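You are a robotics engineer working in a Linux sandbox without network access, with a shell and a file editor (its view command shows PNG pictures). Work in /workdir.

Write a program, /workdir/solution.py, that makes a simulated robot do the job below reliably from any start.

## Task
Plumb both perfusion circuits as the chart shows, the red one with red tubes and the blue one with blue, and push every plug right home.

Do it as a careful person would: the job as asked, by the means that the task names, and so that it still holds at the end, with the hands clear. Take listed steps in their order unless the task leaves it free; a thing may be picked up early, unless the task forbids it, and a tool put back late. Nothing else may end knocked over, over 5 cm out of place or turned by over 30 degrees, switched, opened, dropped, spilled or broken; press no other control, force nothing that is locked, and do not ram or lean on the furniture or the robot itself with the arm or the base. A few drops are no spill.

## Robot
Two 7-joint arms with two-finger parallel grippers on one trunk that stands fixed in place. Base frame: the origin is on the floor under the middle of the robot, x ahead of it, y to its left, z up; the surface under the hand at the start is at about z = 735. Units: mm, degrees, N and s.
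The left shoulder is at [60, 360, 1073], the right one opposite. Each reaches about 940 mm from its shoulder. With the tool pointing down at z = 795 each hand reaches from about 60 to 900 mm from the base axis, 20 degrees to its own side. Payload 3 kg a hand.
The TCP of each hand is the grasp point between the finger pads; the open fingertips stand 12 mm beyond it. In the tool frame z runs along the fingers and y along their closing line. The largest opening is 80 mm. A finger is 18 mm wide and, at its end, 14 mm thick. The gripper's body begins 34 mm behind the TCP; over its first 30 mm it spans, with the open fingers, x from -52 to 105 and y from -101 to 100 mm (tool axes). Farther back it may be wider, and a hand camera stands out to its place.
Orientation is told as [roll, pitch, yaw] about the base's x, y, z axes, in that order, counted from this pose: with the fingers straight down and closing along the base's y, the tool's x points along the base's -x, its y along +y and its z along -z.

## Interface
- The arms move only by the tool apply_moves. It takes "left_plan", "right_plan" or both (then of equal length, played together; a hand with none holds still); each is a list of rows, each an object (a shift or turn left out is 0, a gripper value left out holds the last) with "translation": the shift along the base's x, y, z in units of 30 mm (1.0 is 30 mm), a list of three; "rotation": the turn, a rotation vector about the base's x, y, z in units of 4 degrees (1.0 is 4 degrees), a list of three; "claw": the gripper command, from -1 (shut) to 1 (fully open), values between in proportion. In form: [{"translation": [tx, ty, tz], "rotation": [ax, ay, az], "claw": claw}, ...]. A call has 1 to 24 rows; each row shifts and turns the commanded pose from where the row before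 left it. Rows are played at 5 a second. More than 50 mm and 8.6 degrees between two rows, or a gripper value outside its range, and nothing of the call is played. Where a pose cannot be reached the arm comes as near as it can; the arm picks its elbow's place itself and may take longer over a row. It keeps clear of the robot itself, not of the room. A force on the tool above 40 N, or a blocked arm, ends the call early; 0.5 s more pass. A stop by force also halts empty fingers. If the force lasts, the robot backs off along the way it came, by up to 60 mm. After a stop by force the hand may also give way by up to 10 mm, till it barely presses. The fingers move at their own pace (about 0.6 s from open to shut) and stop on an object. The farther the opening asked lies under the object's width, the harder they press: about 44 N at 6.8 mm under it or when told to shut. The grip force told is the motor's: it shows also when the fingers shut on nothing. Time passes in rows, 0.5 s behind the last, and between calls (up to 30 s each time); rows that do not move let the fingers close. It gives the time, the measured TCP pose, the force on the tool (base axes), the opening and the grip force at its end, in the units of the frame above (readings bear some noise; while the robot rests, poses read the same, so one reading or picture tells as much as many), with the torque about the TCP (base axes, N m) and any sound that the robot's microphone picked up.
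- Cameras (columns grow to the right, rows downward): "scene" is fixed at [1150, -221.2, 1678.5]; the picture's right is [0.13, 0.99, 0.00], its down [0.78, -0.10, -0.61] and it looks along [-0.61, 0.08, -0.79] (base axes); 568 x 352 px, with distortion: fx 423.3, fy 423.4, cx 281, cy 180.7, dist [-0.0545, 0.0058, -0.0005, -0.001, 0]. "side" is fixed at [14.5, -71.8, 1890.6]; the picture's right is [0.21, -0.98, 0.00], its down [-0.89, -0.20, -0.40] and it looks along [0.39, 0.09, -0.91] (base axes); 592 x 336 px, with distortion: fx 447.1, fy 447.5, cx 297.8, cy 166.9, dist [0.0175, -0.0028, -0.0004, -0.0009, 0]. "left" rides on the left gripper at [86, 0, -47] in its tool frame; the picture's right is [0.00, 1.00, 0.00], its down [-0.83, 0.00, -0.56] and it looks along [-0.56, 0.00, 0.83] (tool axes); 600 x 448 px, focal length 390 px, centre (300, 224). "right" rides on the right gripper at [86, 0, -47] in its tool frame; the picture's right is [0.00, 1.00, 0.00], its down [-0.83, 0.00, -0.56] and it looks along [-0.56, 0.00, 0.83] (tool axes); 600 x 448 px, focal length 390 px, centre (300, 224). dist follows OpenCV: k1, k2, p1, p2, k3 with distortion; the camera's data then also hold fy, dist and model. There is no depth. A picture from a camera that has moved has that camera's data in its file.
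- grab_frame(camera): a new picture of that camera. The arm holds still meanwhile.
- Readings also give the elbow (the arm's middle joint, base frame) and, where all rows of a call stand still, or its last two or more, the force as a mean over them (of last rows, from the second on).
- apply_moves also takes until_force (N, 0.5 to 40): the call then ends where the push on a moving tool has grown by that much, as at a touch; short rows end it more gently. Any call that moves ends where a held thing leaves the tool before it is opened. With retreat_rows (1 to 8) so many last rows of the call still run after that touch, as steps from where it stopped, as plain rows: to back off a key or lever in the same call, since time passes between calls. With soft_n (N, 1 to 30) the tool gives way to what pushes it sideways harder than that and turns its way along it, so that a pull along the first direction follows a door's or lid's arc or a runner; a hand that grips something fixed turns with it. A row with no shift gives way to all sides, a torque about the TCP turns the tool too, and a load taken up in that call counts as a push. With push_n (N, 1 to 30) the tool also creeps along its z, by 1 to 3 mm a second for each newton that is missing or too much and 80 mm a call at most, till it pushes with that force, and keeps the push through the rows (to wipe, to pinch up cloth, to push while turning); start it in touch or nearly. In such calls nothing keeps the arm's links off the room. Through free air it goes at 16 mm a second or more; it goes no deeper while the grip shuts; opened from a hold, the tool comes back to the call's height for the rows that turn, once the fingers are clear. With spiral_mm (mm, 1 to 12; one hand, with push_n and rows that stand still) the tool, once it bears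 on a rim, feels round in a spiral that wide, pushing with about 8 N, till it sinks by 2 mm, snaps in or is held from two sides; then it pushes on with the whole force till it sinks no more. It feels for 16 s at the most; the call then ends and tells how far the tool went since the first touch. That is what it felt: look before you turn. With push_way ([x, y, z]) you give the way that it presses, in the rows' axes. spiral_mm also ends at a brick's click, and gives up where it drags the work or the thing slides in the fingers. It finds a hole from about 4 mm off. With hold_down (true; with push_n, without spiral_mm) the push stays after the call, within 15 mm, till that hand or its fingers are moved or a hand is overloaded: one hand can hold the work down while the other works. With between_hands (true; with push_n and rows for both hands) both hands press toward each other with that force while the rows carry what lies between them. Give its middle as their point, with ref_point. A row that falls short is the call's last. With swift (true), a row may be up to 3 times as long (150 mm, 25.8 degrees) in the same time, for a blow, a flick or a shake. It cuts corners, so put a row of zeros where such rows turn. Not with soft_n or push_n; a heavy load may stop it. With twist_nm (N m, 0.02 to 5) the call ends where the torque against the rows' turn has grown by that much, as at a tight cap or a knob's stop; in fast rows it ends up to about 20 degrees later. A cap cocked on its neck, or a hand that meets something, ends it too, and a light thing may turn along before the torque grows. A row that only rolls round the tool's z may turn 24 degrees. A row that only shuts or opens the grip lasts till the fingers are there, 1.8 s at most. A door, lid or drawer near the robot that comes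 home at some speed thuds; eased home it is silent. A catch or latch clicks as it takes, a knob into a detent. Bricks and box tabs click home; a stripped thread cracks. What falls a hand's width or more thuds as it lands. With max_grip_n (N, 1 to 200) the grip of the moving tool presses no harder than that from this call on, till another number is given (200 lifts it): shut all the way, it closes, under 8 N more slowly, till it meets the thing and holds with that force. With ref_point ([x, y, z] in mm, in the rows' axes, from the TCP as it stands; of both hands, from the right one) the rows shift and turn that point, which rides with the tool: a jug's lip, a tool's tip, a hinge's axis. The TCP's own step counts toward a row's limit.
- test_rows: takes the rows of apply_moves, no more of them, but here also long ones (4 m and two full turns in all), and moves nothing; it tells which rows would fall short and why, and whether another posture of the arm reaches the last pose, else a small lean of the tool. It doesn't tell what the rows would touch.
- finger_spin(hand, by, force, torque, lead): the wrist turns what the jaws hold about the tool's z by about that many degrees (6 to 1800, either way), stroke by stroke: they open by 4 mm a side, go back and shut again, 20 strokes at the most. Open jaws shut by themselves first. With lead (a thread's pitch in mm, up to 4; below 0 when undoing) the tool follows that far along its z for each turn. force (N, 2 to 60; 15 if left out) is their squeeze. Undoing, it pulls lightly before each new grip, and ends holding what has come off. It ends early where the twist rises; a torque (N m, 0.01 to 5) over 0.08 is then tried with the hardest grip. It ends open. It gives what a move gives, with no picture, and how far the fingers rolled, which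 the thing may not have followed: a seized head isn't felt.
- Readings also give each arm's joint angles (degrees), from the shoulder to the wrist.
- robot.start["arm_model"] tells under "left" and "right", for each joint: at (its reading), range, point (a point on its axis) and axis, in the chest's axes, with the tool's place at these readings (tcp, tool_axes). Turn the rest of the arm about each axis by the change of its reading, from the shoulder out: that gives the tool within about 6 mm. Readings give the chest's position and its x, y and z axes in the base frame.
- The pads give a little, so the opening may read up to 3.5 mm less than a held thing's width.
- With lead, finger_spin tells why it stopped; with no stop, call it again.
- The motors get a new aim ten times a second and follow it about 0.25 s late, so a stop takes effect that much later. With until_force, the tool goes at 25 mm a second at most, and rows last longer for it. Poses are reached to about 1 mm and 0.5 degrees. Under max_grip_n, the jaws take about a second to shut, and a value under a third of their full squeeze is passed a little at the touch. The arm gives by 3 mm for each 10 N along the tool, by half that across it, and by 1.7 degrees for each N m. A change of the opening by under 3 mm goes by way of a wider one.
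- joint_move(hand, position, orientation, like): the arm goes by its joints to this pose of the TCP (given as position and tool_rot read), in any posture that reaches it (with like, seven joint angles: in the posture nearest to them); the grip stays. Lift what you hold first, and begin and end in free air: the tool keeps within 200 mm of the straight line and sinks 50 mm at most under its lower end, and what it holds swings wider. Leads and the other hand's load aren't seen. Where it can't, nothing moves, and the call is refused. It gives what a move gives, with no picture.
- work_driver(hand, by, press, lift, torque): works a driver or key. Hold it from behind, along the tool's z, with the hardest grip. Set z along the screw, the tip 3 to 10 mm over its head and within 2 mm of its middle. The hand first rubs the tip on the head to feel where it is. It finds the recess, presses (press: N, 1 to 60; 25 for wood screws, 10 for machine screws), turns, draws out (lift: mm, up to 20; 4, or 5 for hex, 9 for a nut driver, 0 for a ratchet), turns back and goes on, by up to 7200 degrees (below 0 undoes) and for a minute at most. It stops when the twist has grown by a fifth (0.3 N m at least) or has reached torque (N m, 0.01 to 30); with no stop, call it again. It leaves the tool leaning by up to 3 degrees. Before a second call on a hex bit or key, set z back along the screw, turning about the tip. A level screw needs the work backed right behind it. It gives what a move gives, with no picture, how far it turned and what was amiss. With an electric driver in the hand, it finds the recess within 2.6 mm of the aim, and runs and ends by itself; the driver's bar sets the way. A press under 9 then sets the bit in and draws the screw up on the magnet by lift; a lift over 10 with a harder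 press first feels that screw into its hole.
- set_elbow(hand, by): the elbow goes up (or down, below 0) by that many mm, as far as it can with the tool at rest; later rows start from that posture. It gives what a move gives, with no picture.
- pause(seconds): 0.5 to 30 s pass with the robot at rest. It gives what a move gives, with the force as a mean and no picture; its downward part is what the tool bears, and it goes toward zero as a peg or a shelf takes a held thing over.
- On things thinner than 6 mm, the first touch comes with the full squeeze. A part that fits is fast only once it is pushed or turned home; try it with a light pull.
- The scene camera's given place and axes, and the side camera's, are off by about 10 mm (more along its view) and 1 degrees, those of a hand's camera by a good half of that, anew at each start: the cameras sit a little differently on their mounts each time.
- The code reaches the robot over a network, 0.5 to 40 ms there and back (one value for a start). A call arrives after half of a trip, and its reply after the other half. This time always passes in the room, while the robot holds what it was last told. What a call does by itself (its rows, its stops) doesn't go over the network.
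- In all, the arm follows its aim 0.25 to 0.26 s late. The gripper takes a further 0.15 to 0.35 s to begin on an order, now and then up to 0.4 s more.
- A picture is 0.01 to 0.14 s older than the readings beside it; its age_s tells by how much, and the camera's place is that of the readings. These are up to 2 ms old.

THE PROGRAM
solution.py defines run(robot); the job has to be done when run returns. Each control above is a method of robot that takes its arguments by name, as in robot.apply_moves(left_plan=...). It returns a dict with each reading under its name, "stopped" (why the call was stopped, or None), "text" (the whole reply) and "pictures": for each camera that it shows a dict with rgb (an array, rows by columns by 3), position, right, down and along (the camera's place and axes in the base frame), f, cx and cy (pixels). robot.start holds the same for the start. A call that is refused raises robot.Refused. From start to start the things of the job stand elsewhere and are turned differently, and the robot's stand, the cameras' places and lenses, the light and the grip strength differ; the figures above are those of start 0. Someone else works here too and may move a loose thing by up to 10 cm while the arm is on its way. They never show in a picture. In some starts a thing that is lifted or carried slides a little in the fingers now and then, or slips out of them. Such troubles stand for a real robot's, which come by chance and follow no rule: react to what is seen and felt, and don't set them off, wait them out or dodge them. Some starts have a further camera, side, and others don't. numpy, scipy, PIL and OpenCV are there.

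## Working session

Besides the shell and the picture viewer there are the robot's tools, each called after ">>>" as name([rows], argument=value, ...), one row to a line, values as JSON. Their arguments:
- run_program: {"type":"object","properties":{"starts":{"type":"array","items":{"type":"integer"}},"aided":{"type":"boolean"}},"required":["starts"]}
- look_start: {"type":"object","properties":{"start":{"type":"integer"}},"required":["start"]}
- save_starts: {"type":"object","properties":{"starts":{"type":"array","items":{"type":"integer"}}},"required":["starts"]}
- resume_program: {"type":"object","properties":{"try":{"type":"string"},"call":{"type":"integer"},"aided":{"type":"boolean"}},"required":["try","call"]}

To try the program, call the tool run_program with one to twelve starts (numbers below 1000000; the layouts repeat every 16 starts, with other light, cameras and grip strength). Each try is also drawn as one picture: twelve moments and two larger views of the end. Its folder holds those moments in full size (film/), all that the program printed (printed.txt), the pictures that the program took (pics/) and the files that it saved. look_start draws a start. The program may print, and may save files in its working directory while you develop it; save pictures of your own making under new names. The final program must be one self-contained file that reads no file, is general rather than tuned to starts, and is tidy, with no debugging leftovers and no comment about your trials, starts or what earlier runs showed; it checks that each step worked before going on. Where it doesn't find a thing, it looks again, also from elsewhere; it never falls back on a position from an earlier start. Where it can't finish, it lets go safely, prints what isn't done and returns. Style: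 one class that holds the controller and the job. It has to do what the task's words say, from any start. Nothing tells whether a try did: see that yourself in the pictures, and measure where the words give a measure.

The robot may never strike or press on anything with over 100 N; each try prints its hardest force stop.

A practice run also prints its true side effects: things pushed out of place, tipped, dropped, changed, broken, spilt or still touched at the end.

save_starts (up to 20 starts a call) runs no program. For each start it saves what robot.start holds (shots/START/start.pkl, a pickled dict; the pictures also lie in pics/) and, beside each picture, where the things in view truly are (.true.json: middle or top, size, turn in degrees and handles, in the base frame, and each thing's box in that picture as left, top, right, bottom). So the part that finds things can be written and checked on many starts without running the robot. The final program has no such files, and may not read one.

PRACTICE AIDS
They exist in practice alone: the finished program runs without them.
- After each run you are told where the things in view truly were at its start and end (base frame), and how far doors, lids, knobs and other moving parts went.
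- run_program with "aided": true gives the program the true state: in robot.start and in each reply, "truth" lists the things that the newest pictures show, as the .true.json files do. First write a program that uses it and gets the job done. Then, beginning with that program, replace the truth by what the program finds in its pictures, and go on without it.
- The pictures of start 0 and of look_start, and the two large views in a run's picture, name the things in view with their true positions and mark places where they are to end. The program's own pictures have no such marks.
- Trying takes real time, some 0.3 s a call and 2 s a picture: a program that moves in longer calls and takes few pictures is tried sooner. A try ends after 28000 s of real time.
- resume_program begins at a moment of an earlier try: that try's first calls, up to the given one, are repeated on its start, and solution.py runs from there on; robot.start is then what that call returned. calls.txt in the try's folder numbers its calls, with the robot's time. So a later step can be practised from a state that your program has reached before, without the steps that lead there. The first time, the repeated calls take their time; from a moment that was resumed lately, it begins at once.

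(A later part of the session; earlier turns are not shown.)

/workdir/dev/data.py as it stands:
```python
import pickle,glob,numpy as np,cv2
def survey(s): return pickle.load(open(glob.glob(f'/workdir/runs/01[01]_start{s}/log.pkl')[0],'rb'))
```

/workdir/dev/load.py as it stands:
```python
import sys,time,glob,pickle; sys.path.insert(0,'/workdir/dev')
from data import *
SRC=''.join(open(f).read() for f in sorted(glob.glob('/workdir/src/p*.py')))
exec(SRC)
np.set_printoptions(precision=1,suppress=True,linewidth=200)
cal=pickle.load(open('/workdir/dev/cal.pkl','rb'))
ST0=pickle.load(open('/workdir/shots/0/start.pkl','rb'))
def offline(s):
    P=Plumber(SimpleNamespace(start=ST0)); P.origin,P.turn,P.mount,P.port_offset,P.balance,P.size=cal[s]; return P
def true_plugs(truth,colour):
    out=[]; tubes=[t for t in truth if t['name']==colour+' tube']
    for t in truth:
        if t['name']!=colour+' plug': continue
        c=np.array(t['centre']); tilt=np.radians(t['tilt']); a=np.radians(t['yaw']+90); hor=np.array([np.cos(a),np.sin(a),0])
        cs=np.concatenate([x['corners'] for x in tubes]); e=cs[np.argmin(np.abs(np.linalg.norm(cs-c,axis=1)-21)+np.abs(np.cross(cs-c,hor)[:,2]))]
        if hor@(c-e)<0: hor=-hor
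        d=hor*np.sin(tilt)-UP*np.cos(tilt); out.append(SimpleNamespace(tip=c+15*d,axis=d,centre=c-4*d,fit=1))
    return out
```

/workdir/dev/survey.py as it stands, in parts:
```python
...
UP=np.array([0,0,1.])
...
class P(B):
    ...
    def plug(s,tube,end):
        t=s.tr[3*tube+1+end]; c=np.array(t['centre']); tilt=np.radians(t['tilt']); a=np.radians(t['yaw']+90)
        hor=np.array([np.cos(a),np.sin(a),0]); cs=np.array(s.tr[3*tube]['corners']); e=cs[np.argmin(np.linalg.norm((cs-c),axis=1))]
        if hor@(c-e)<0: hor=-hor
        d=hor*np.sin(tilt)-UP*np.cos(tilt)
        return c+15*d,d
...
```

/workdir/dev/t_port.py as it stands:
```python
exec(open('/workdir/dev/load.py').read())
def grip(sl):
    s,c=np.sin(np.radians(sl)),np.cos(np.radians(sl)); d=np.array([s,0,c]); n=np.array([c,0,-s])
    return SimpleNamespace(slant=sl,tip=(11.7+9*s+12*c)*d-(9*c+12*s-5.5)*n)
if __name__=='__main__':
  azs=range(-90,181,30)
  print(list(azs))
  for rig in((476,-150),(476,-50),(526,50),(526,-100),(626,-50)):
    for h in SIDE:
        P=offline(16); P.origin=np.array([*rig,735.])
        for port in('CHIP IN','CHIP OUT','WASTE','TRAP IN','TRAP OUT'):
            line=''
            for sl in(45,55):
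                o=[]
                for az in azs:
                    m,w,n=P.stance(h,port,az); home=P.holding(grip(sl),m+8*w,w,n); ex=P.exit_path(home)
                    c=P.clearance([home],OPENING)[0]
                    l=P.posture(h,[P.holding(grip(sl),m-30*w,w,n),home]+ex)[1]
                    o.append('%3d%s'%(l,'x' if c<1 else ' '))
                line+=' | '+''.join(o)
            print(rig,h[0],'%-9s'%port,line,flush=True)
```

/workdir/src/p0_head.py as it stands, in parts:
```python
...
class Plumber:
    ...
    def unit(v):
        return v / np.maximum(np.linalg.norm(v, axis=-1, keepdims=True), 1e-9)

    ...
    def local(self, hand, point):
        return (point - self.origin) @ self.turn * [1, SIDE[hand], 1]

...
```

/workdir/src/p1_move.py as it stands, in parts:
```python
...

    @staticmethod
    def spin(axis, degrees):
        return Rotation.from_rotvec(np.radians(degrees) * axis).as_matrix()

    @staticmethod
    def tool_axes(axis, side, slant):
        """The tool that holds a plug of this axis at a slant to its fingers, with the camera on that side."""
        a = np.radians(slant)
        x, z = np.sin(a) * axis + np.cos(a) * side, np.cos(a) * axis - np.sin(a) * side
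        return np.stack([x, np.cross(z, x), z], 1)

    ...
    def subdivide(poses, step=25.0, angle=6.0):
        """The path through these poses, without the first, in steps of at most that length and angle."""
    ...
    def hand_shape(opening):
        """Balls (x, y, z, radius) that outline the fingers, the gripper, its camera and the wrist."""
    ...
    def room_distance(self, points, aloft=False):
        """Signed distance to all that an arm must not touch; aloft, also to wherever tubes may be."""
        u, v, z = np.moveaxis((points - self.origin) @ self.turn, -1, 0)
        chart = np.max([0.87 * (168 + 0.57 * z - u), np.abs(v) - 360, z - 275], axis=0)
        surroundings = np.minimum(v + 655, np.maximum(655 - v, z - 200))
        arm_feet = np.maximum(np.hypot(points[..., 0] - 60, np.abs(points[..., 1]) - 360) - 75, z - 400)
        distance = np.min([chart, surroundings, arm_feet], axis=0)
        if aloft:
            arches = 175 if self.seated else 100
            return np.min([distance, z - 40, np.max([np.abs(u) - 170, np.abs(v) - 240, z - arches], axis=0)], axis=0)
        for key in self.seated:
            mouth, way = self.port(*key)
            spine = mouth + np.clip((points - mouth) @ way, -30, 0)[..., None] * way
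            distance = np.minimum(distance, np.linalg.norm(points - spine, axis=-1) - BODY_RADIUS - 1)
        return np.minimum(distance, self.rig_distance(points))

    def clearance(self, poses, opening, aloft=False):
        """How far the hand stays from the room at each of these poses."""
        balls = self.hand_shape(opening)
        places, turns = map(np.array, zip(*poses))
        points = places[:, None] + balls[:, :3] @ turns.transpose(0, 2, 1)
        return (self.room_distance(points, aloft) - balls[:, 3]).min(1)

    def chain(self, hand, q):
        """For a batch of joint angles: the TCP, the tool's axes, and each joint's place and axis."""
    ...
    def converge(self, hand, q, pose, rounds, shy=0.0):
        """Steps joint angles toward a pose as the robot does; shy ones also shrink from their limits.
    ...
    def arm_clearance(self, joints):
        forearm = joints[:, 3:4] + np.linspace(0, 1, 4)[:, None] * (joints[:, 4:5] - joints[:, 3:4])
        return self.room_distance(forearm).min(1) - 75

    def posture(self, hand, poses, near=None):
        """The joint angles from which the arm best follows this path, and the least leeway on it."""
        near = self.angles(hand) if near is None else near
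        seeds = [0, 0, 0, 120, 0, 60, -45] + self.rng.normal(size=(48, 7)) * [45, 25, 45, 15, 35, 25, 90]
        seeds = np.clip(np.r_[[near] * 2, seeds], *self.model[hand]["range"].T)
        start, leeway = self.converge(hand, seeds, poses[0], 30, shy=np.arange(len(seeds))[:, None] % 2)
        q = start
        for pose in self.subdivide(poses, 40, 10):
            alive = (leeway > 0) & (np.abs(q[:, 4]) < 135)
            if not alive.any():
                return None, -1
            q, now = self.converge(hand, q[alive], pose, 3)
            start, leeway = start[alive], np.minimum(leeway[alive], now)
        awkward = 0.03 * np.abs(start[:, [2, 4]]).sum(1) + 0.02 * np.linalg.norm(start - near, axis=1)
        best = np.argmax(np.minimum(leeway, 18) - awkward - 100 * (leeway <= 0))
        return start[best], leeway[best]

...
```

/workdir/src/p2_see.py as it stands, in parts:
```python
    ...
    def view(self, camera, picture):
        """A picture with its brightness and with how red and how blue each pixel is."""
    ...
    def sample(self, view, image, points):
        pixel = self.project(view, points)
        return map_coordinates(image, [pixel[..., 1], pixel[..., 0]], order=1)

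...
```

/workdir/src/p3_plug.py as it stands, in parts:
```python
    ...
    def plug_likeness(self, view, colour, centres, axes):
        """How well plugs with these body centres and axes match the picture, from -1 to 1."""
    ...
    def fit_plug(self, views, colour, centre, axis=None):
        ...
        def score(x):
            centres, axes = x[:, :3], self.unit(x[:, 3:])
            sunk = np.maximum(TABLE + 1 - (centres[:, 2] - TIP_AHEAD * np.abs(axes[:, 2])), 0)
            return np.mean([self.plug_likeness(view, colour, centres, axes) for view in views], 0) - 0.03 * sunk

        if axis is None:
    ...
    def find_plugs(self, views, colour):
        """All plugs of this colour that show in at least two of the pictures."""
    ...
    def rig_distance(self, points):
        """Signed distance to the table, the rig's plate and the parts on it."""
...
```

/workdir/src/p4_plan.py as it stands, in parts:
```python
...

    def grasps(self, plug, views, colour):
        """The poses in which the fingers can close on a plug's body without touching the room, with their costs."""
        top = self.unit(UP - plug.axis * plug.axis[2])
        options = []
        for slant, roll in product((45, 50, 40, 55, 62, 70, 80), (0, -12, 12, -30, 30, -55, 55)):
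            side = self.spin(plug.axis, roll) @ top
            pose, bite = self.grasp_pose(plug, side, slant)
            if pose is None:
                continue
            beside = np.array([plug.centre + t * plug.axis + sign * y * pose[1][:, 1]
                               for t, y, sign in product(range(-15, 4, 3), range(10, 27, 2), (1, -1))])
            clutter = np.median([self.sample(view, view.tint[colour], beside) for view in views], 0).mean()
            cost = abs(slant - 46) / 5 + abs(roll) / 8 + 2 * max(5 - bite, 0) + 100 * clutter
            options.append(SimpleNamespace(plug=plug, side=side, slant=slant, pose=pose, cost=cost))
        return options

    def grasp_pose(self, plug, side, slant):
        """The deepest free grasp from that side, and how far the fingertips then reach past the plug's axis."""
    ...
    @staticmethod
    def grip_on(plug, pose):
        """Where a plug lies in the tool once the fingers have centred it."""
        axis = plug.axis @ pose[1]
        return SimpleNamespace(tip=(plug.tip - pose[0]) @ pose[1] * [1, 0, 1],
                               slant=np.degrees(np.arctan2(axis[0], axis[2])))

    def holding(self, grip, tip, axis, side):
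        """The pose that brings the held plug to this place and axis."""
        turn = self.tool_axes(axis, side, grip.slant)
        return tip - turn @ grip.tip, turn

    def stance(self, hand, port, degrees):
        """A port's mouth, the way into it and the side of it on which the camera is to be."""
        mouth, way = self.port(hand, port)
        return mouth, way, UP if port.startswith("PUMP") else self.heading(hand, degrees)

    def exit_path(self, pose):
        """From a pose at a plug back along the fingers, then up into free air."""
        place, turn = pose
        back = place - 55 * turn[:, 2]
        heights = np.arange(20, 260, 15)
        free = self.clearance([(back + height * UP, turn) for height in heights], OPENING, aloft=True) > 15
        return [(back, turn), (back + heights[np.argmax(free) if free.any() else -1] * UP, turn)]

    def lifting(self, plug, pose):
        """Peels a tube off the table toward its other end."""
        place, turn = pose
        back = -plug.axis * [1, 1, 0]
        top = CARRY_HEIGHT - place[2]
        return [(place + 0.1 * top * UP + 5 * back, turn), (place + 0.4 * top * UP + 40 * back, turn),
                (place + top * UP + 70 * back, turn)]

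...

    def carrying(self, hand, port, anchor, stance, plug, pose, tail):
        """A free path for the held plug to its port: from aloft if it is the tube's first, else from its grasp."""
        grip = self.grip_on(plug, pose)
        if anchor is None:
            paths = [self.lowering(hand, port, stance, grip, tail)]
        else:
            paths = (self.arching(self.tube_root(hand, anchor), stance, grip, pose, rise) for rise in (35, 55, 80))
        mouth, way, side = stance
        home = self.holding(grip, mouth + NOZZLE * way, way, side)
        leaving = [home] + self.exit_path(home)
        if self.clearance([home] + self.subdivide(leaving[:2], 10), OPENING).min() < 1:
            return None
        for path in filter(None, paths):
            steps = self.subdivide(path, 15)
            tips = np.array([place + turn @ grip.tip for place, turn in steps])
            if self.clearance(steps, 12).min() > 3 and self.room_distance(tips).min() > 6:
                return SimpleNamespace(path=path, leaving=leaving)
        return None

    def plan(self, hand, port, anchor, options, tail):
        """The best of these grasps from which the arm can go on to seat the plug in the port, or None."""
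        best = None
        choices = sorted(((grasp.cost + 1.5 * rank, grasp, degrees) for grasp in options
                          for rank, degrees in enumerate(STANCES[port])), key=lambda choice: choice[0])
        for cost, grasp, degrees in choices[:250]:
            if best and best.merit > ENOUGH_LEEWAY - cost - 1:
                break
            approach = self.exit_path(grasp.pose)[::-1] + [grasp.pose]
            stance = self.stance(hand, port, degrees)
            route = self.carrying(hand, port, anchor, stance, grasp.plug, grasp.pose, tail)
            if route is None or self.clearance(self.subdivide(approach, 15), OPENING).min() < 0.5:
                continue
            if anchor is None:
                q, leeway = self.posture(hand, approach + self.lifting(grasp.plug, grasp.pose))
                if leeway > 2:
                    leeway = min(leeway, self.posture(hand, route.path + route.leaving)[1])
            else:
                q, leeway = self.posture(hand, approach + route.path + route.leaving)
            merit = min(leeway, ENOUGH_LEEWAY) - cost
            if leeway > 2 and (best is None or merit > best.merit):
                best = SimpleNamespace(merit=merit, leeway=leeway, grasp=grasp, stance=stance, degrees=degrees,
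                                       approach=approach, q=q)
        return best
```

```bash
cd /workdir && cat > dev/t_ik.py <<'EOF'
exec(open('/workdir/dev/t_port.py').read().split("if __name__")[0])
for rig,h,az in(((626,-50),'left',30),((526,-100),'right',0),((476,-150),'right',0),((476,-150),'right',60),((526,50),'left',0)):
    P=offline(16); P.origin=np.array([*rig,735.])
    m,w,n=P.stance(h,'CHIP OUT',az); home=P.holding(grip(45),m+8*w,w,n)
    seeds=[0,0,0,120,0,60,-45]+P.rng.normal(size=(300,7))*[65,35,65,15,85,25,90]
    q,l=P.converge(h,np.clip(seeds,*P.model[h]['range'].T),home,60,shy=np.arange(300)[:,None]%2)
    print(rig,h,az,(l>0).sum()); J=P.chain(h,q)[2]; ac=P.arm_clearance(J)
    seen=[]
    for i in np.argsort(-l):
        if l[i]>0 and all(np.abs(q[i]-o).max()>25 for o in seen) and len(seen)<7: seen.append(q[i]); print('  ',q[i].round(),l[i].round(),'elbow',J[i,3].round(),ac[i].round())
    print('  ',[ (p-home[0]).round() for p,r in P.exit_path(home)])
EOF
timeout 550 python3 dev/t_ik.py
```

```text
(626, -50) left 30 97
   [ -55.   72.   65.  141. -151.   45.   88.] 13.0 elbow [ 301.  571. 1137.] 66.0
   [-63. -75. 114. 141. 151.  46. -85.] 13.0 elbow [ -15.   46. 1123.] 127.0
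   [116.  72. -65. 140. 151.  44. -88.] 13.0 elbow [  -7.   47. 1136.] 130.0
   [ 126.  -71. -115.  140. -151.   44.   89.] 13.0 elbow [ 302.  568. 1142.] 68.0
   [ 100.   49.  -57.  137.  155.   33. -115.] 9.0 elbow [  81.   85. 1247.] 126.0
   [array([-34.,  19.,  39.]), array([-34.,  19.,  74.])]
(526, -100) right 0 110
   [   3.   10.   18.  162. -153.   38. -190.] 11.0 elbow [ 191. -328. 1370.] 38.0
   [143.  88. -51. 161. 154.  36. -38.] 10.0 elbow [-154. -116. 1034.] 46.0
   [  31.   10.   -8.  161. -154.   36. -184.] 10.0 elbow [ 181. -300. 1370.] 38.0
   [-38. -87. 129. 161. 154.  36. -39.] 10.0 elbow [-152. -114. 1038.] 47.0
   [ -33.   15.   50.  163. -151.   43. -199.] 10.0 elbow [ 207. -381. 1364.] 33.0
   [  58.   12.  -32.  160. -155.   34. -177.] 9.0 elbow [ 169. -270. 1368.] 37.0
   [-111.  -14.  138.  160. -156.   32. -173.] 8.0 elbow [ 160. -252. 1364.] 40.0
   [array([-39.,   0.,  39.]), array([-39.,   0.,  74.])]
(476, -150) right 0 28
   [ -21.    5.   35.  172. -162.   42. -186.] 2.0 elbow [ 167. -350. 1382.] 27.0
   [  10.    4.    6.  172. -162.   41. -182.] 2.0 elbow [ 163. -333. 1382.] 29.0
   [ 138.   -7. -126.  172. -162.   43. -190.] 2.0 elbow [ 171. -370. 1380.] 26.0
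   [  36.    5.  -18.  172. -162.   41. -180.] 2.0 elbow [ 159. -320. 1382.] 29.0
   [-111.   -7.  132.  171. -163.   39. -174.] 1.0 elbow [ 151. -294. 1380.] 32.0
   [  70.    7.  -49.  171. -163.   39. -174.] 1.0 elbow [ 151. -293. 1380.] 32.0
   [array([-39.,   0.,  39.]), array([-39.,   0., 269.])]
(476, -150) right 60 155
   [  85.  -59. -134.  155. -137.   -1.   18.] 19.0 elbow [  92. -664. 1187.] 65.0
   [ -95.   59.   46.  155. -137.   -1.   18.] 19.0 elbow [  92. -664. 1187.] 65.0
   [ -80.   28.   70.  164.  112.   18. -186.] 10.0 elbow [ 166. -518. 1338.] 44.0
   [ 100.  -28. -110.  164.  112.   19. -186.] 10.0 elbow [ 166. -516. 1340.] 43.0
   [  56.  -81. -135.  165. -111.   29.  -29.] 9.0 elbow [ -70. -659. 1063.] 25.0
   [ -54.   11.   49.  166.  111.   35. -176.] 8.0 elbow [ 177. -415. 1373.] 40.0
   [  91.  -54. -117.  152.  156.   -4.  107.] 8.0 elbow [ 139. -635. 1230.] 94.0
   [array([-19., -34.,  39.]), array([-19., -34.,  74.])]
(526, 50) left 0 116
   [  71.   16.  -37.  156. -146.   30. -178.] 18.0 elbow [ 155.  236. 1360.] 53.0
   [-100.  -18.  136.  156. -147.   29. -174.] 17.0 elbow [ 144.  220. 1356.] 57.0
   [  42.   12.  -11.  157. -143.   35. -186.] 17.0 elbow [ 178.  274. 1365.] 46.0
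   [   8.   12.   21.  158. -142.   39. -194.] 15.0 elbow [ 197.  312. 1365.] 44.0
   [-42. -79. 124. 155. 149.  26. -43.] 15.0 elbow [-132.   97. 1087.] 87.0
   [137.  78. -56. 154. 150.  25. -45.] 14.0 elbow [-127.   93. 1094.] 88.0
   [ 109.  -74. -114.  167. -156.   79.  109.] 7.0 elbow [ 231.  632. 1130.] 54.0
   [array([-39.,   0.,  39.]), array([-39.,   0.,  74.])]
```

```bash
cd /workdir && cat > dev/mk_plugs.py <<'EOF'
exec(open('/workdir/dev/load.py').read())
out={}
for s in range(16,32):
    L=survey(s); P=offline(s)
    for h in SIDE:
        V=[P.view(h,d) for d in L if d['tag']=='tubes' and d['cam']==h]
        pl=P.find_plugs(V,COLOUR[h])[:8]
        pairs=sorted((abs(np.linalg.norm(a.tip-b.tip)-292)+40*(2-(a.axis-b.axis)@P.unit(a.tip-b.tip)),i,j) for i,a in enumerate(pl) for j,b in enumerate(pl) if a.tip[0]<b.tip[0])
        used=set(); T=[]
        for c,i,j in pairs:
            if not {i,j}&used: used|={i,j}; T.append((pl[i],pl[j]))
        out[s,h]=T
pickle.dump(out,open('dev/plugs.pkl','wb'))
EOF
python3 dev/mk_plugs.py
python3 - <<'EOF'
s=open('/workdir/src/p1_move.py').read()
s=s.replace("np.abs(v) - 360, z - 275]","np.abs(v) - 360, z - 275, 22 - z]")
open('/workdir/src/p1_move.py','w').write(s)
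EOF
cat > dev/t_grasp.py <<'EOF'
exec(open('/workdir/dev/load.py').read())
T=pickle.load(open('dev/plugs.pkl','rb'))
for (s,h),tubes in T.items():
    P=offline(s); o=[]
    for pair in tubes:
        w=''
        for p in pair:
            top=P.unit(UP-p.axis*p.axis[2]); ok=[]
            for sl in(45,55,70,85,100,115,130):
                pose,b=P.grasp_pose(p,top,sl)
                if pose is not None:
                    ap=P.exit_path(pose)[::-1]+[pose]
                    if P.clearance(P.subdivide(ap,15),OPENING).min()>.5 and P.posture(h,ap+P.lifting(p,pose))[1]>4: ok.append(sl); break
            u=P.local(h,p.tip); w+='(%4d,%3d)%-4s'%(u[0],u[1],ok[0] if ok else '--')
        o.append(w)
    print(s,h[0],' | '.join(o),flush=True)
EOF
timeout 400 python3 dev/t_grasp.py
```

```text
16 l ( -73,257)--  ( 218,274)--   | (-121,356)45  ( 169,363)55   | (-213,306)45  (  82,392)55  
16 r ( -32,484)45  ( 222,341)--   | (-108,354)45  ( 159,236)--   | ( -44,345)45  ( 231,444)--   | (-222,285)45  (  66,307)70  
17 l (-161,341)45  ( 128,302)55   | ( -47,286)45  ( 237,349)--   | (-129,302)70  ( 160,264)--   | ( -86,234)--  ( 178,358)45  
17 r (-106,468)45  ( 182,427)45   | (-168,314)45  ( 117,378)55   | ( -79,250)--  ( 195,348)--  
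18 l ( -68,515)45  ( 201,405)55   | (-117,270)70  ( 173,244)--   | (-172,360)45  ( 118,333)70   | ( -46,328)45  ( 243,361)--  
18 r (-155,425)45  ( 135,463)70   | ( 120,281)--  ( 194,392)55  
19 l ( -88,482)45  ( 199,435)45   | ( -43,395)45  ( 245,358)--   | (  17,239)--  ( 283,359)--   | (-103,325)70  ( 172,233)--  
19 r ( -85,351)45  ( 204,325)--   | (-180,341)45  ( 107,388)55   | (-120,304)70  ( 169,270)--   | (-188,413)45  ( 101,445)70  
20 l (-189,394)45  (  99,436)55   | ( -51,334)45  ( 235,276)--   | (-203,248)55  (  84,206)85  
20 r ( -76,326)45  ( 173,478)45   | (-165,297)45  ( 125,319)55   | ( -74,453)45  ( 189,329)45   | (-155,252)70  ( 134,282)--  
21 l ( -50,403)45  ( 229,320)--   | (-172,289)55  ( 118,259)--   | (-143,398)45  ( 119,527)55   | ( -70,282)45  ( 170,450)45  
21 r (-183,418)45  ( 103,469)55   | (-188,341)45  ( 103,346)70   | (-105,277)--  ( 176,352)55   | ( -56,313)45  ( 223,395)--  
22 l (-169,313)45  ( 122,325)55   | (-191,274)45  ( 100,265)70   | ( -67,395)45  ( 222,356)--   | ( -97,515)45  ( 163,383)55  
22 r (-175,421)45  ( 112,467)55   | (-161,256)70  ( 130,245)--   | ( -97,293)--  ( 187,353)55  
23 l ( -91,350)45  ( 199,365)55   | ( -47,293)--  ( 243,309)--   | (-167,375)45  ( 102,289)55  
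23 r ( -80,452)45  ( 170,304)45   | ( -70,315)45  ( 214,376)--   | (-186,384)45  ( 103,419)70  
24 l (-134,317)45  ( 148,387)55   | (-183,383)45  ( 106,421)55   | (-112,362)45  ( 166,273)--   | (-181,316)45  ( 107,282)--  
24 r (-181,320)45  ( 112,307)--   | ( -99,491)45  ( 189,439)45   | ( -51,249)--  ( 236,311)--   | ( -61,299)45  ( 227,357)--  
25 l (-122,317)55  ( 168,291)--   | ( -52,326)45  ( 230,396)--   | ( -73,284)--  ( 216,311)--   | (-146,364)45  ( 143,349)45  
25 r (-183,373)45  ( 107,373)45   | (-182,292)55  ( 108,294)55   | (-113,340)45  ( 176,326)45   | ( -56,345)45  ( 230,312)--  
26 l (-110,491)45  ( 168,407)45   | (-186,260)55  ( 104,287)55   | (-186,339)45  ( 104,366)55   | (-104,305)45  ( 181,356)45  
26 r (-139,308)45  ( 152,310)--   | ( -36,344)45  ( 244,424)--   | ( -88,250)--  ( 199,297)--   | ( -98,383)45  ( 154,415)100 
27 l (-109,315)70  ( 174,246)--   | (-115,350)45  ( 175,354)55   | (-193,280)45  (  98,282)--   | (-111,313)45  ( 125,410)85  
27 r ( -40,342)45  ( 250,365)--   | (-104,317)45  ( 186,316)55   | (-125,266)--  ( 166,266)--   | (-135,414)--  ( 156,411)45  
28 l (-106,330)45  ( 181,277)--   | (-187,411)45  ( 105,403)55   | (-155,378)45  ( 136,362)55  
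28 r (-153,281)70  ( 134,328)45   | ( -81,333)70  ( 191,231)--   | (-158,441)45  ( 130,409)45   | (-112,247)85  ( 165,331)55  
29 l ( -93,394)45  ( 196,420)55   | (-127,270)70  ( 163,252)--   | ( -61,327)45  ( 228,296)--   | (-137,342)45  ( 139,437)45  
29 r (-103,355)45  ( 188,351)55   | ( -24,445)45  ( 256,367)--   | (-163,282)55  ( 127,245)--   | (-166,316)45  ( 125,318)55  
30 l ( -86,271)--  ( 201,322)--   | (-110,364)--  ( 175,426)55   | (-162,384)45  (  97,250)85  
30 r ( -83,347)45  ( 207,328)--   | (-167,280)--  ( 124,275)--   | ( -79,292)45  ( 196,387)--   | (-177,324)45  ( 108,381)70  
31 l (-138,229)--  ( 133,335)45   | (-182,422)45  ( 105,472)55   | ( -90,359)45  ( 201,373)--   | ( -91,350)55  ( 169,224)--  
31 r ( -89,319)45  ( 202,317)--   | (-191,326)45  (  96,372)55   | ( -57,459)45  ( 234,457)45   | (-111,255)85  ( 180,267)--  
```

```bash
cd /workdir && cat > dev/t_grasp2.py <<'EOF'
exec(open('/workdir/dev/load.py').read())
T=pickle.load(open('dev/plugs.pkl','rb'))
for s,h,u0 in((30,'left',-110),(30,'right',-167),(27,'right',-135),(16,'left',-73),(23,'left',-47),(27,'right',-125),(31,'left',-138),(24,'right',112),(24,'left',107)):
    P=offline(s)
    for p in sum(T[s,h],()):
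        if abs(P.local(h,p.tip)[0]-u0)>1: continue
        print(s,h,P.local(h,p.tip),p.axis*10,p.fit)
        top=P.unit(UP-p.axis*p.axis[2])
        for sl in(45,70,85,100,115):
            turn=P.tool_axes(p.axis,top,sl); sn,c=np.sin(np.radians(sl)),np.cos(np.radians(sl))
            pl=p.tip-(11.7+9*sn+12*c)*p.axis+(9*abs(c)+12*sn-4)*top
            B=P.hand_shape(24); d=P.room_distance(pl+B[:,:3]@turn.T)-B[:,3]; i=d.argmin()
            pose=(pl,turn); ap=P.exit_path(pose)[::-1]+[pose]
            print('   ',sl,d[i].round(1),B[i],P.local(h,pl+turn@B[i,:3]),P.clearance(P.subdivide(ap,15),OPENING).min().round(1),P.posture(h,ap)[1],P.posture(h,ap+P.lifting(p,pose))[1])
print([ (k,len(v)) for k,v in T.items() if len(v)<4])
EOF
timeout 400 python3 dev/t_grasp2.py
```

```text
30 left [-110.9  365.     3.6] [-9.8 -2.1 -0.1] 0.7354302385023662
    45 -0.3 [ -9. -12.  12.   0.] [-84.5 358.3  -0.3] -0.3 45.50265712142425 45.543049276397184
    70 -0.2 [ -9. -12.  12.   0.] [-80.4 359.2  -0.2] -0.2 30.14386963814553 29.63584379350442
    85 -0.2 [ -9. -12.  12.   0.] [-79.4 359.4  -0.2] -0.2 18.033854411484356 18.033854411484356
    100 -0.3 [  9. -12.  12.   0.] [-96.9 355.7  -0.3] -0.3 15.255664677729584 16.217697423891565
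    115 -0.3 [  9. -12.  12.   0.] [-96.9 355.7  -0.3] -0.3 14.420030196333272 13.480802053645931
30 right [-167.4  280.4    4.4] [-10.   -0.1   0.1] 0.7827978642011175
    45 -1.7 [ -21.   90. -100.   13.] [-55.6 189.3  70. ] -11.8 39.405420480817185 38.85329530343407
    70 0.1 [ -9. -12.  12.   0.] [-138.7  292.1    0.1] 0.1 20.62062498758661 19.968129217152182
    85 0.1 [ -9. -12.  12.   0.] [-137.7  292.1    0.1] 0.1 8.066504480402386 8.066001575616298
    100 0.3 [  9. -12.  12.   0.] [-155.6  292.3    0.3] 0.3 3.2050205579770648 3.441447274485512
    115 0.3 [  9. -12.  12.   0.] [-155.6  292.3    0.3] 0.3 -1 -1
27 right [-135.4  414.7    3.6] [-10.  -0.  -0.] 0.7946766055360133
    45 -0.3 [ -9. -12.  12.   0.] [-110.9  426.6   -0.3] -0.3 43.58896722739394 43.21878170420777
    70 -0.3 [ -9. -12.  12.   0.] [-106.7  426.6   -0.3] -0.3 26.689273932248085 25.9189927601837
    85 -0.3 [ -9. -12.  12.   0.] [-105.7  426.6   -0.3] -0.3 15.225695772855829 15.210803836970257
    100 -0.3 [  9. -12.  12.   0.] [-123.6  426.7   -0.3] -0.3 10.472867728176226 10.487542288295657
    115 -0.3 [  9. -12.  12.   0.] [-123.6  426.7   -0.3] -0.3 14.156138750882093 10.048560864146708
16 left [-73.7 257.1   5.7] [-10.   -0.6  -0.2] 0.8252523176524104
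    45 -32.6 [ 12. -75. -45.  13.] [-20.4 185.3  58. ] -32.6 43.90129551600438 43.901380354566925
    70 -31.5 [-12. -75. -45.  13.] [-19.3 185.3  55.4] -31.5 44.02555126928729 43.74025933351456
    85 -21.0 [-12. -75. -45.  13.] [-32.7 184.5  59.1] -21.9 31.753273896936292 31.738839311772637
    100 -10.9 [-12. -75. -45.  13.] [-47.8 183.5  62. ] -10.9 21.30750682331896 21.289877680712294
    115 2.0 [  9. -12.  12.   0.] [-61.1 245.8   2. ] 2.0 20.212133771135456 21.243812825418075
23 left [-47.2 293.1   3.4] [-10.   -0.7  -0.5] 0.833966310231053
    45 -3.0 [ 12. -90. -45.  13.] [  6.7 206.8  56.9] -3.0 51.22430349712026 44.353947008697844
    70 -16.6 [ 12. -90. -45.  13.] [-15.  205.2  61.4] -16.6 45.36565749825883 45.029743645690246
    85 -16.9 [ 12. -90. -45.  13.] [-29.5 204.1  58.6] -16.9 32.83269861540188 32.83331503469614
    100 -17.8 [-12. -90. -45.  13.] [-20.8 204.8  60.2] -17.8 21.96309213923226 21.908616758531167
    115 -13.5 [-12. -90. -45.  13.] [-36.6 203.6  60.2] -13.5 22.871810804031227 25.754405654557132
27 right [-125.8  266.9    4.2] [-10.    0.2   0.1] 0.7954287395185354
    45 -21.9 [ -21.   90. -100.   13.] [-11.3 179.1  69.8] -25.7 35.93852985368929 36.4090860501268
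    70 -0.1 [ -9. -12.  12.   0.] [-97.5 279.4  -0.1] -0.1 20.013437382723282 19.344635270772017
    85 -0.1 [ -9. -12.  12.   0.] [-96.4 279.5  -0.1] -0.1 14.645855495992748 7.504904479631335
    100 0.1 [  9. -12.  12.   0.] [-114.4  279.1    0.1] 0.1 3.057408018727415 2.361988964703812
    115 0.1 [  9. -12.  12.   0.] [-114.4  279.1    0.1] 0.1 -1 -1
31 left [-138.1  229.4    7.5] [-9.3 -3.6  0.1] 0.7991240404698313
    45 -23.7 [-14. -90. -72.  13.] [-24.1 176.3  58.6] -25.7 44.92357544858616 44.62849281637216
    70 -4.8 [ -9. -26.  12.   0.] [-102.2  215.2    3.2] -4.8 37.10850106776928 36.96899878616415
    85 -4.8 [ -9. -26.  12.   0.] [-101.2  215.6    3.2] -4.8 28.02365179707178 28.03765092530756
    100 -4.6 [  9. -26.  12.   0.] [-118.   209.2    3.4] -4.6 21.609831511412878 20.13341966747919
    115 -4.6 [  9. -26.  12.   0.] [-118.   209.2    3.4] -4.6 17.996346766521782 18.036475121701358
24 right [112.4 307.7   4.9] [10.   0.6  0.3] 0.7304171047040394
    45 0.1 [ -9. -12.  12.   0.] [ 87.5 297.    0.1] 0.1 -1 -1
    70 -0.1 [ -9. -12.  12.   0.] [ 83.3 297.2  -0.1] -0.1 23.547422587551438 21.09851810890774
    85 -0.1 [ -9. -12.  12.   0.] [ 82.3 297.3  -0.1] -0.1 26.31684085167987 24.902583478965255
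    100 -11.6 [113.  15. -75.   5.] [216.7 317.   72. ] -11.6 26.47848898077629 25.69680017811814
    115 -22.7 [113. -15. -75.   5.] [229.6 286.2  39.7] -37.1 26.473713553094115 25.823376596909696
24 left [106.  421.2   6.5] [ 9.9  1.4 -0.2] 0.7284534822921364
    45 3.1 [ -9. -12.  12.   0.] [ 80.1 429.7   3.1] 3.1 -1 -1
    70 3.2 [ -9. -12.  12.   0.] [ 76.  429.2   3.2] 3.2 30.741484860301387 29.23735206772963
    85 3.2 [ -9. -12.  12.   0.] [ 74.9 429.    3.2] 3.2 36.73271644459703 35.54894121467581
    100 2.8 [  9. -12.  12.   0.] [ 92.7 431.5   2.8] 2.8 35.56857293512587 35.253791815869334
    115 2.8 [  9. -12.  12.   0.] [ 92.7 431.5   2.8] 2.8 34.634338602563815 35.098234706431555
24 left [107.3 282.6   6.3] [10.  -0.6 -0.5] 0.6794517399096975
    45 -13.1 [ -21.   90. -100.   13.] [ -6.8 199.3  78.1] -13.1 -1 -1
    70 -3.5 [ 12.  90. -45.  13.] [ 76.3 194.3  64.3] -3.5 34.77521566277057 33.8460807987638
    85 -16.5 [ 12.  90. -45.  13.] [ 90.8 193.4  61.5] -16.5 38.797475020755314 37.82147384211811
    100 -24.5 [ 12.  90. -45.  13.] [105.5 192.5  57.8] -25.6 36.75189999605544 35.70830926260237
    115 -26.1 [ 12.  90. -45.  13.] [119.1 191.7  51.9] -40.6 36.93330386964155 33.69143702538037
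[((16, 'left'), 3), ((17, 'right'), 3), ((18, 'right'), 2), ((20, 'left'), 3), ((22, 'right'), 3), ((23, 'left'), 3), ((23, 'right'), 3), ((28, 'left'), 3), ((30, 'left'), 3)]
```

```bash
cd /workdir && python3 - <<'EOF'
s=open('/workdir/src/p3_plug.py').read()
s=s.replace('''            sunk = np.maximum(TABLE + 1 - (centres[:, 2] - TIP_AHEAD * np.abs(axes[:, 2])), 0)
            return np.mean([self.plug_likeness(view, colour, centres, axes) for view in views], 0) - 0.03 * sunk
''','''            spine = centres[:, None] + np.array([[-7], [7], [TIP_AHEAD]]) * axes[:, None]
            sunk = np.maximum([6.3, 6.3, 1] - self.rig_distance(spine), 0).max(1)
            return np.mean([self.plug_likeness(view, colour, centres, axes) for view in views], 0) - 0.08 * sunk
''')
open('/workdir/src/p3_plug.py','w').write(s)
s=open('/workdir/src/p4_plan.py').read()
a=s.index('    def grasps('); b=s.index('    @staticmethod\n    def grip_on')
s=s[:a]+'''    def grasps(self, plug, views, colour, slants):
        """The poses in which the fingers can close on a plug's body without touching the room, with their costs.

        The hand may be rolled about the plug, or askew to it so that the fingers turn it as they close.
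        """
        top = self.unit(UP - plug.axis * plug.axis[2])
        twists = [(0, 0)] + [(sign * roll, sign * skew) for sign in (1, -1)
                             for roll, skew in ((12, 0), (30, 0), (55, 0), (85, 0), (0, 15), (0, 30))]
        options = []
        for slant, (roll, skew) in product(slants, twists):
            grasp = self.grasp(plug, self.spin(plug.axis, roll) @ top, slant, skew)
            if grasp:
                across = grasp.pose[1][:, 1]
                beside = np.array([plug.centre + t * grasp.axis + sign * (y + abs(skew) / 5) * across
                                   for t, y, sign in product(range(-15, 4, 3), range(10, 27, 2), (1, -1))])
                clutter = np.median([self.sample(view, view.tint[colour], beside) for view in views], 0).mean()
                grasp.cost += abs(slant - 46) / 5 + abs(roll) / 10 + abs(skew) / 2 + 100 * clutter
                options.append(grasp)
        return options

    def grasp(self, plug, side, slant, skew):
        """The deepest free grasp of a plug with the camera on that side of it, or None."""
        side = self.unit(side - plug.axis * (side @ plug.axis))
        axis = self.spin(side, skew) @ plug.axis
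        turn, tip = self.tool_axes(axis, side, slant), plug.centre + TIP_AHEAD * axis
        sin, cos = np.sin(np.radians(slant)), np.cos(np.radians(slant))
        bites = np.arange(9, 3, -0.5)
        places = tip - (NOZZLE + 3.7 + 9 * sin + 12 * cos) * axis + (9 * abs(cos) + 12 * sin - bites)[:, None] * side
        poses, opening = [(place, turn) for place in places], OPENING + abs(skew) / 2.5
        free = np.minimum(self.clearance(poses, opening), self.clearance(poses, 12)) > 0.7
        if not free.any():
            return None
        return SimpleNamespace(plug=plug, tip=tip, axis=axis, side=side, slant=slant, skew=skew, opening=opening,
                               pose=poses[np.argmax(free)], cost=2 * max(5 - bites[np.argmax(free)], 0))

'''+s[b:]
s=s.replace('''    def grip_on(plug, pose):
        """Where a plug lies in the tool once the fingers have centred it."""
        axis = plug.axis @ pose[1]
        return SimpleNamespace(tip=(plug.tip - pose[0]) @ pose[1] * [1, 0, 1],''','''    def grip_at(grasp, pose):
        """Where the plug lies in the tool once the fingers have closed in this pose and centred it."""
        axis = grasp.axis @ pose[1]
        return SimpleNamespace(tip=(grasp.tip - pose[0]) @ pose[1] * [1, 0, 1],''')
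s=s.replace('''    def lifting(self, plug, pose):
        """Peels a tube off the table toward its other end."""
        place, turn = pose
        back = -plug.axis * [1, 1, 0]''','''    @staticmethod
    def lifting(grasp):
        """Peels a tube off the table toward its other end."""
        place, turn = grasp.pose
        back = -grasp.plug.axis * [1, 1, 0]''')
s=s.replace("def carrying(self, hand, port, anchor, stance, plug, pose, tail):","def carrying(self, hand, port, anchor, stance, grip, pose, tail):").replace("        grip = self.grip_on(plug, pose)\n","")
s=s.replace("stance, grasp.plug, grasp.pose, tail)","stance, self.grip_at(grasp, grasp.pose), grasp.pose, tail)").replace("self.lifting(grasp.plug, grasp.pose)","self.lifting(grasp)")
open('/workdir/src/p4_plan.py','w').write(s)
s=open('/workdir/src/p1_move.py').read()
s=s.replace("np.abs(q[:, 4]) < 135","np.abs(q[:, 4]) < 145")
open('/workdir/src/p1_move.py','w').write(s)
EOF
sed -i 's/pl=P.find_plugs(V,COLOUR\[h\])\[:8\]/pl=P.find_plugs(V,COLOUR[h]); print(s,h,np.array([p.fit*10 for p in pl]),np.array([p.centre[2]-735 for p in pl]),flush=True); pl=pl[:8]/' dev/mk_plugs.py; time python3 dev/mk_plugs.py
```

```text
16 left [8.5 8.4 8.4 8.2 8.1 7.7 6.5] [6.9 6.9 6.8 6.7 6.7 6.9 6.7]
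16 right [7.9 7.5 7.3 7.3 6.7 6.6 6.3 5.4] [9.  6.8 6.9 7.  6.7 6.9 6.9 7.1]
17 left [7.9 7.7 7.6 7.5 6.9 6.7 6.7 5.6] [ 7.1  7.8  7.8  7.5  7.7  7.6 11.7  8.4]
17 right [7.7 7.6 7.6 7.5 7.3 6.8 6.7] [6.7 7.7 7.  7.2 6.9 7.2 7. ]
18 left [8.1 7.8 7.3 7.3 7.2 7.2 7.1 6.9] [5.9 5.9 6.  5.8 5.8 5.8 6.1 6.5]
18 right [8.4 7.9 7.7 7.6 7.3 7.1 7.1 6.9] [5.9 5.8 5.8 5.8 5.8 5.8 5.8 5.8]
19 left [8.3 8.3 8.2 8.2 8.1 8.  7.8 7.7 4.9] [ 6.6  6.5  6.6  6.5  7.   6.5  6.7  7.5 55.3]
19 right [8.2 8.  7.6 7.5 7.1 6.4 6.4 6.3] [6.5 6.6 6.7 6.7 6.8 6.9 7.2 6.5]
20 left [8.9 8.7 8.5 8.4 8.4 8.3 7.6] [ 6.6  6.9  6.6 16.6  6.6  6.6  6.6]
20 right [7.7 7.5 7.4 7.3 7.3 7.  6.8 5.8 5. ] [ 7.   6.7  7.5  7.2  7.3  7.2  7.1  7.  98. ]
21 left [8.3 8.2 8.  7.8 7.7 7.6 7.6 7.3] [6.2 6.2 6.3 7.3 6.1 6.2 7.  6.1]
21 right [8.8 8.6 8.  8.  8.  7.9 7.7 6. ] [8.  7.  7.2 6.9 7.1 7.  6.7 7.6]
22 left [8.3 7.9 7.7 7.5 7.3 6.9 5.8 5.6] [6.4 6.2 6.2 6.2 6.3 6.2 6.6 6.3]
22 right [8.6 8.4 8.3 8.2 7.8 7.7 7.3] [6.6 6.3 6.7 6.2 6.5 6.5 7. ]
23 left [8.1 7.7 7.7 7.6 7.4 7.4 7.3] [7.  6.9 7.  6.9 9.1 7.  7. ]
23 right [8.4 8.1 8.1 8.  7.9 7.3 6.1] [7.2 7.  7.  7.  6.9 7.  7. ]
24 left [7.4 7.3 7.2 7.1 7.1 7.  6.8 6.6] [7.3 6.5 6.3 6.8 6.3 6.1 6.7 6.1]
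24 right [7.9 7.6 7.6 7.3 7.2 6.8 6.5 6.2] [5.8 5.8 5.9 5.8 5.9 5.8 5.8 5.8]
25 left [7.6 7.6 7.5 7.4 7.1 7.1 7.  6.8] [6.8 6.8 6.8 6.8 7.  6.8 6.8 6.9]
25 right [7.6 7.2 6.9 6.9 6.6 5.9 5.7 5.3] [7.  6.9 6.8 6.9 6.9 7.1 7.4 7.3]
26 left [7.9 7.7 7.5 7.4 7.2 7.2 6.7 6.5] [6.8 7.5 7.2 6.9 6.5 6.9 6.9 6.8]
26 right [8.  7.8 7.7 7.7 7.4 7.3 6.5 5.  4.5] [  7.4   7.3   7.2   7.1   6.8   7.1   6.7   7.5 109.4]
27 left [8.6 8.5 8.5 8.4 8.3 7.8 7.2 4.3] [ 6.8  6.7  7.   6.7  6.8  6.9  6.7 92.6]
27 right [7.9 7.6 7.5 7.  7.  7.  6.9 6.8] [6.7 6.7 6.7 6.8 6.7 6.7 6.9 6.9]
28 left [8.  8.  7.3 7.2 7.1 7.  6.8] [6.5 6.5 6.5 6.5 6.5 6.5 6.5]
28 right [7.7 7.2 6.9 6.8 6.7 5.6 5.5 5.4] [6.7 6.7 6.6 6.5 6.9 6.5 7.  7.3]
29 left [8.2 8.2 8.1 7.5 7.5 7.5 7.2 7.1 4.4] [ 7.   6.9  6.9  6.2  7.   7.1 10.6  7.7 69.7]
29 right [8.3 8.2 8.  7.7 7.7 7.3 7.3 6.7] [7.4 6.4 7.6 6.2 6.7 6.3 6.5 6.5]
30 left [8.  7.6 7.6 7.3 7.  7.  6.2] [6.7 6.5 6.4 6.8 6.4 6.4 6.4]
30 right [7.9 7.3 7.1 7.1 6.9 6.9 6.7 6.4] [7.5 6.4 8.7 6.4 6.5 6.5 6.4 6.6]
31 left [8.5 8.1 8.  8.  7.9 7.7 7.5 7.3 5.9] [ 6.9  6.2  6.8  7.   6.4  6.6  6.3  7.5 50.2]
31 right [8.2 7.6 7.5 7.4 7.4 7.3 7.3 7.2] [6.  6.2 6.  6.4 6.1 6.  6.  6.5]
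real	3m25.426s
user	3m18.031s
sys	0m1.090s
```

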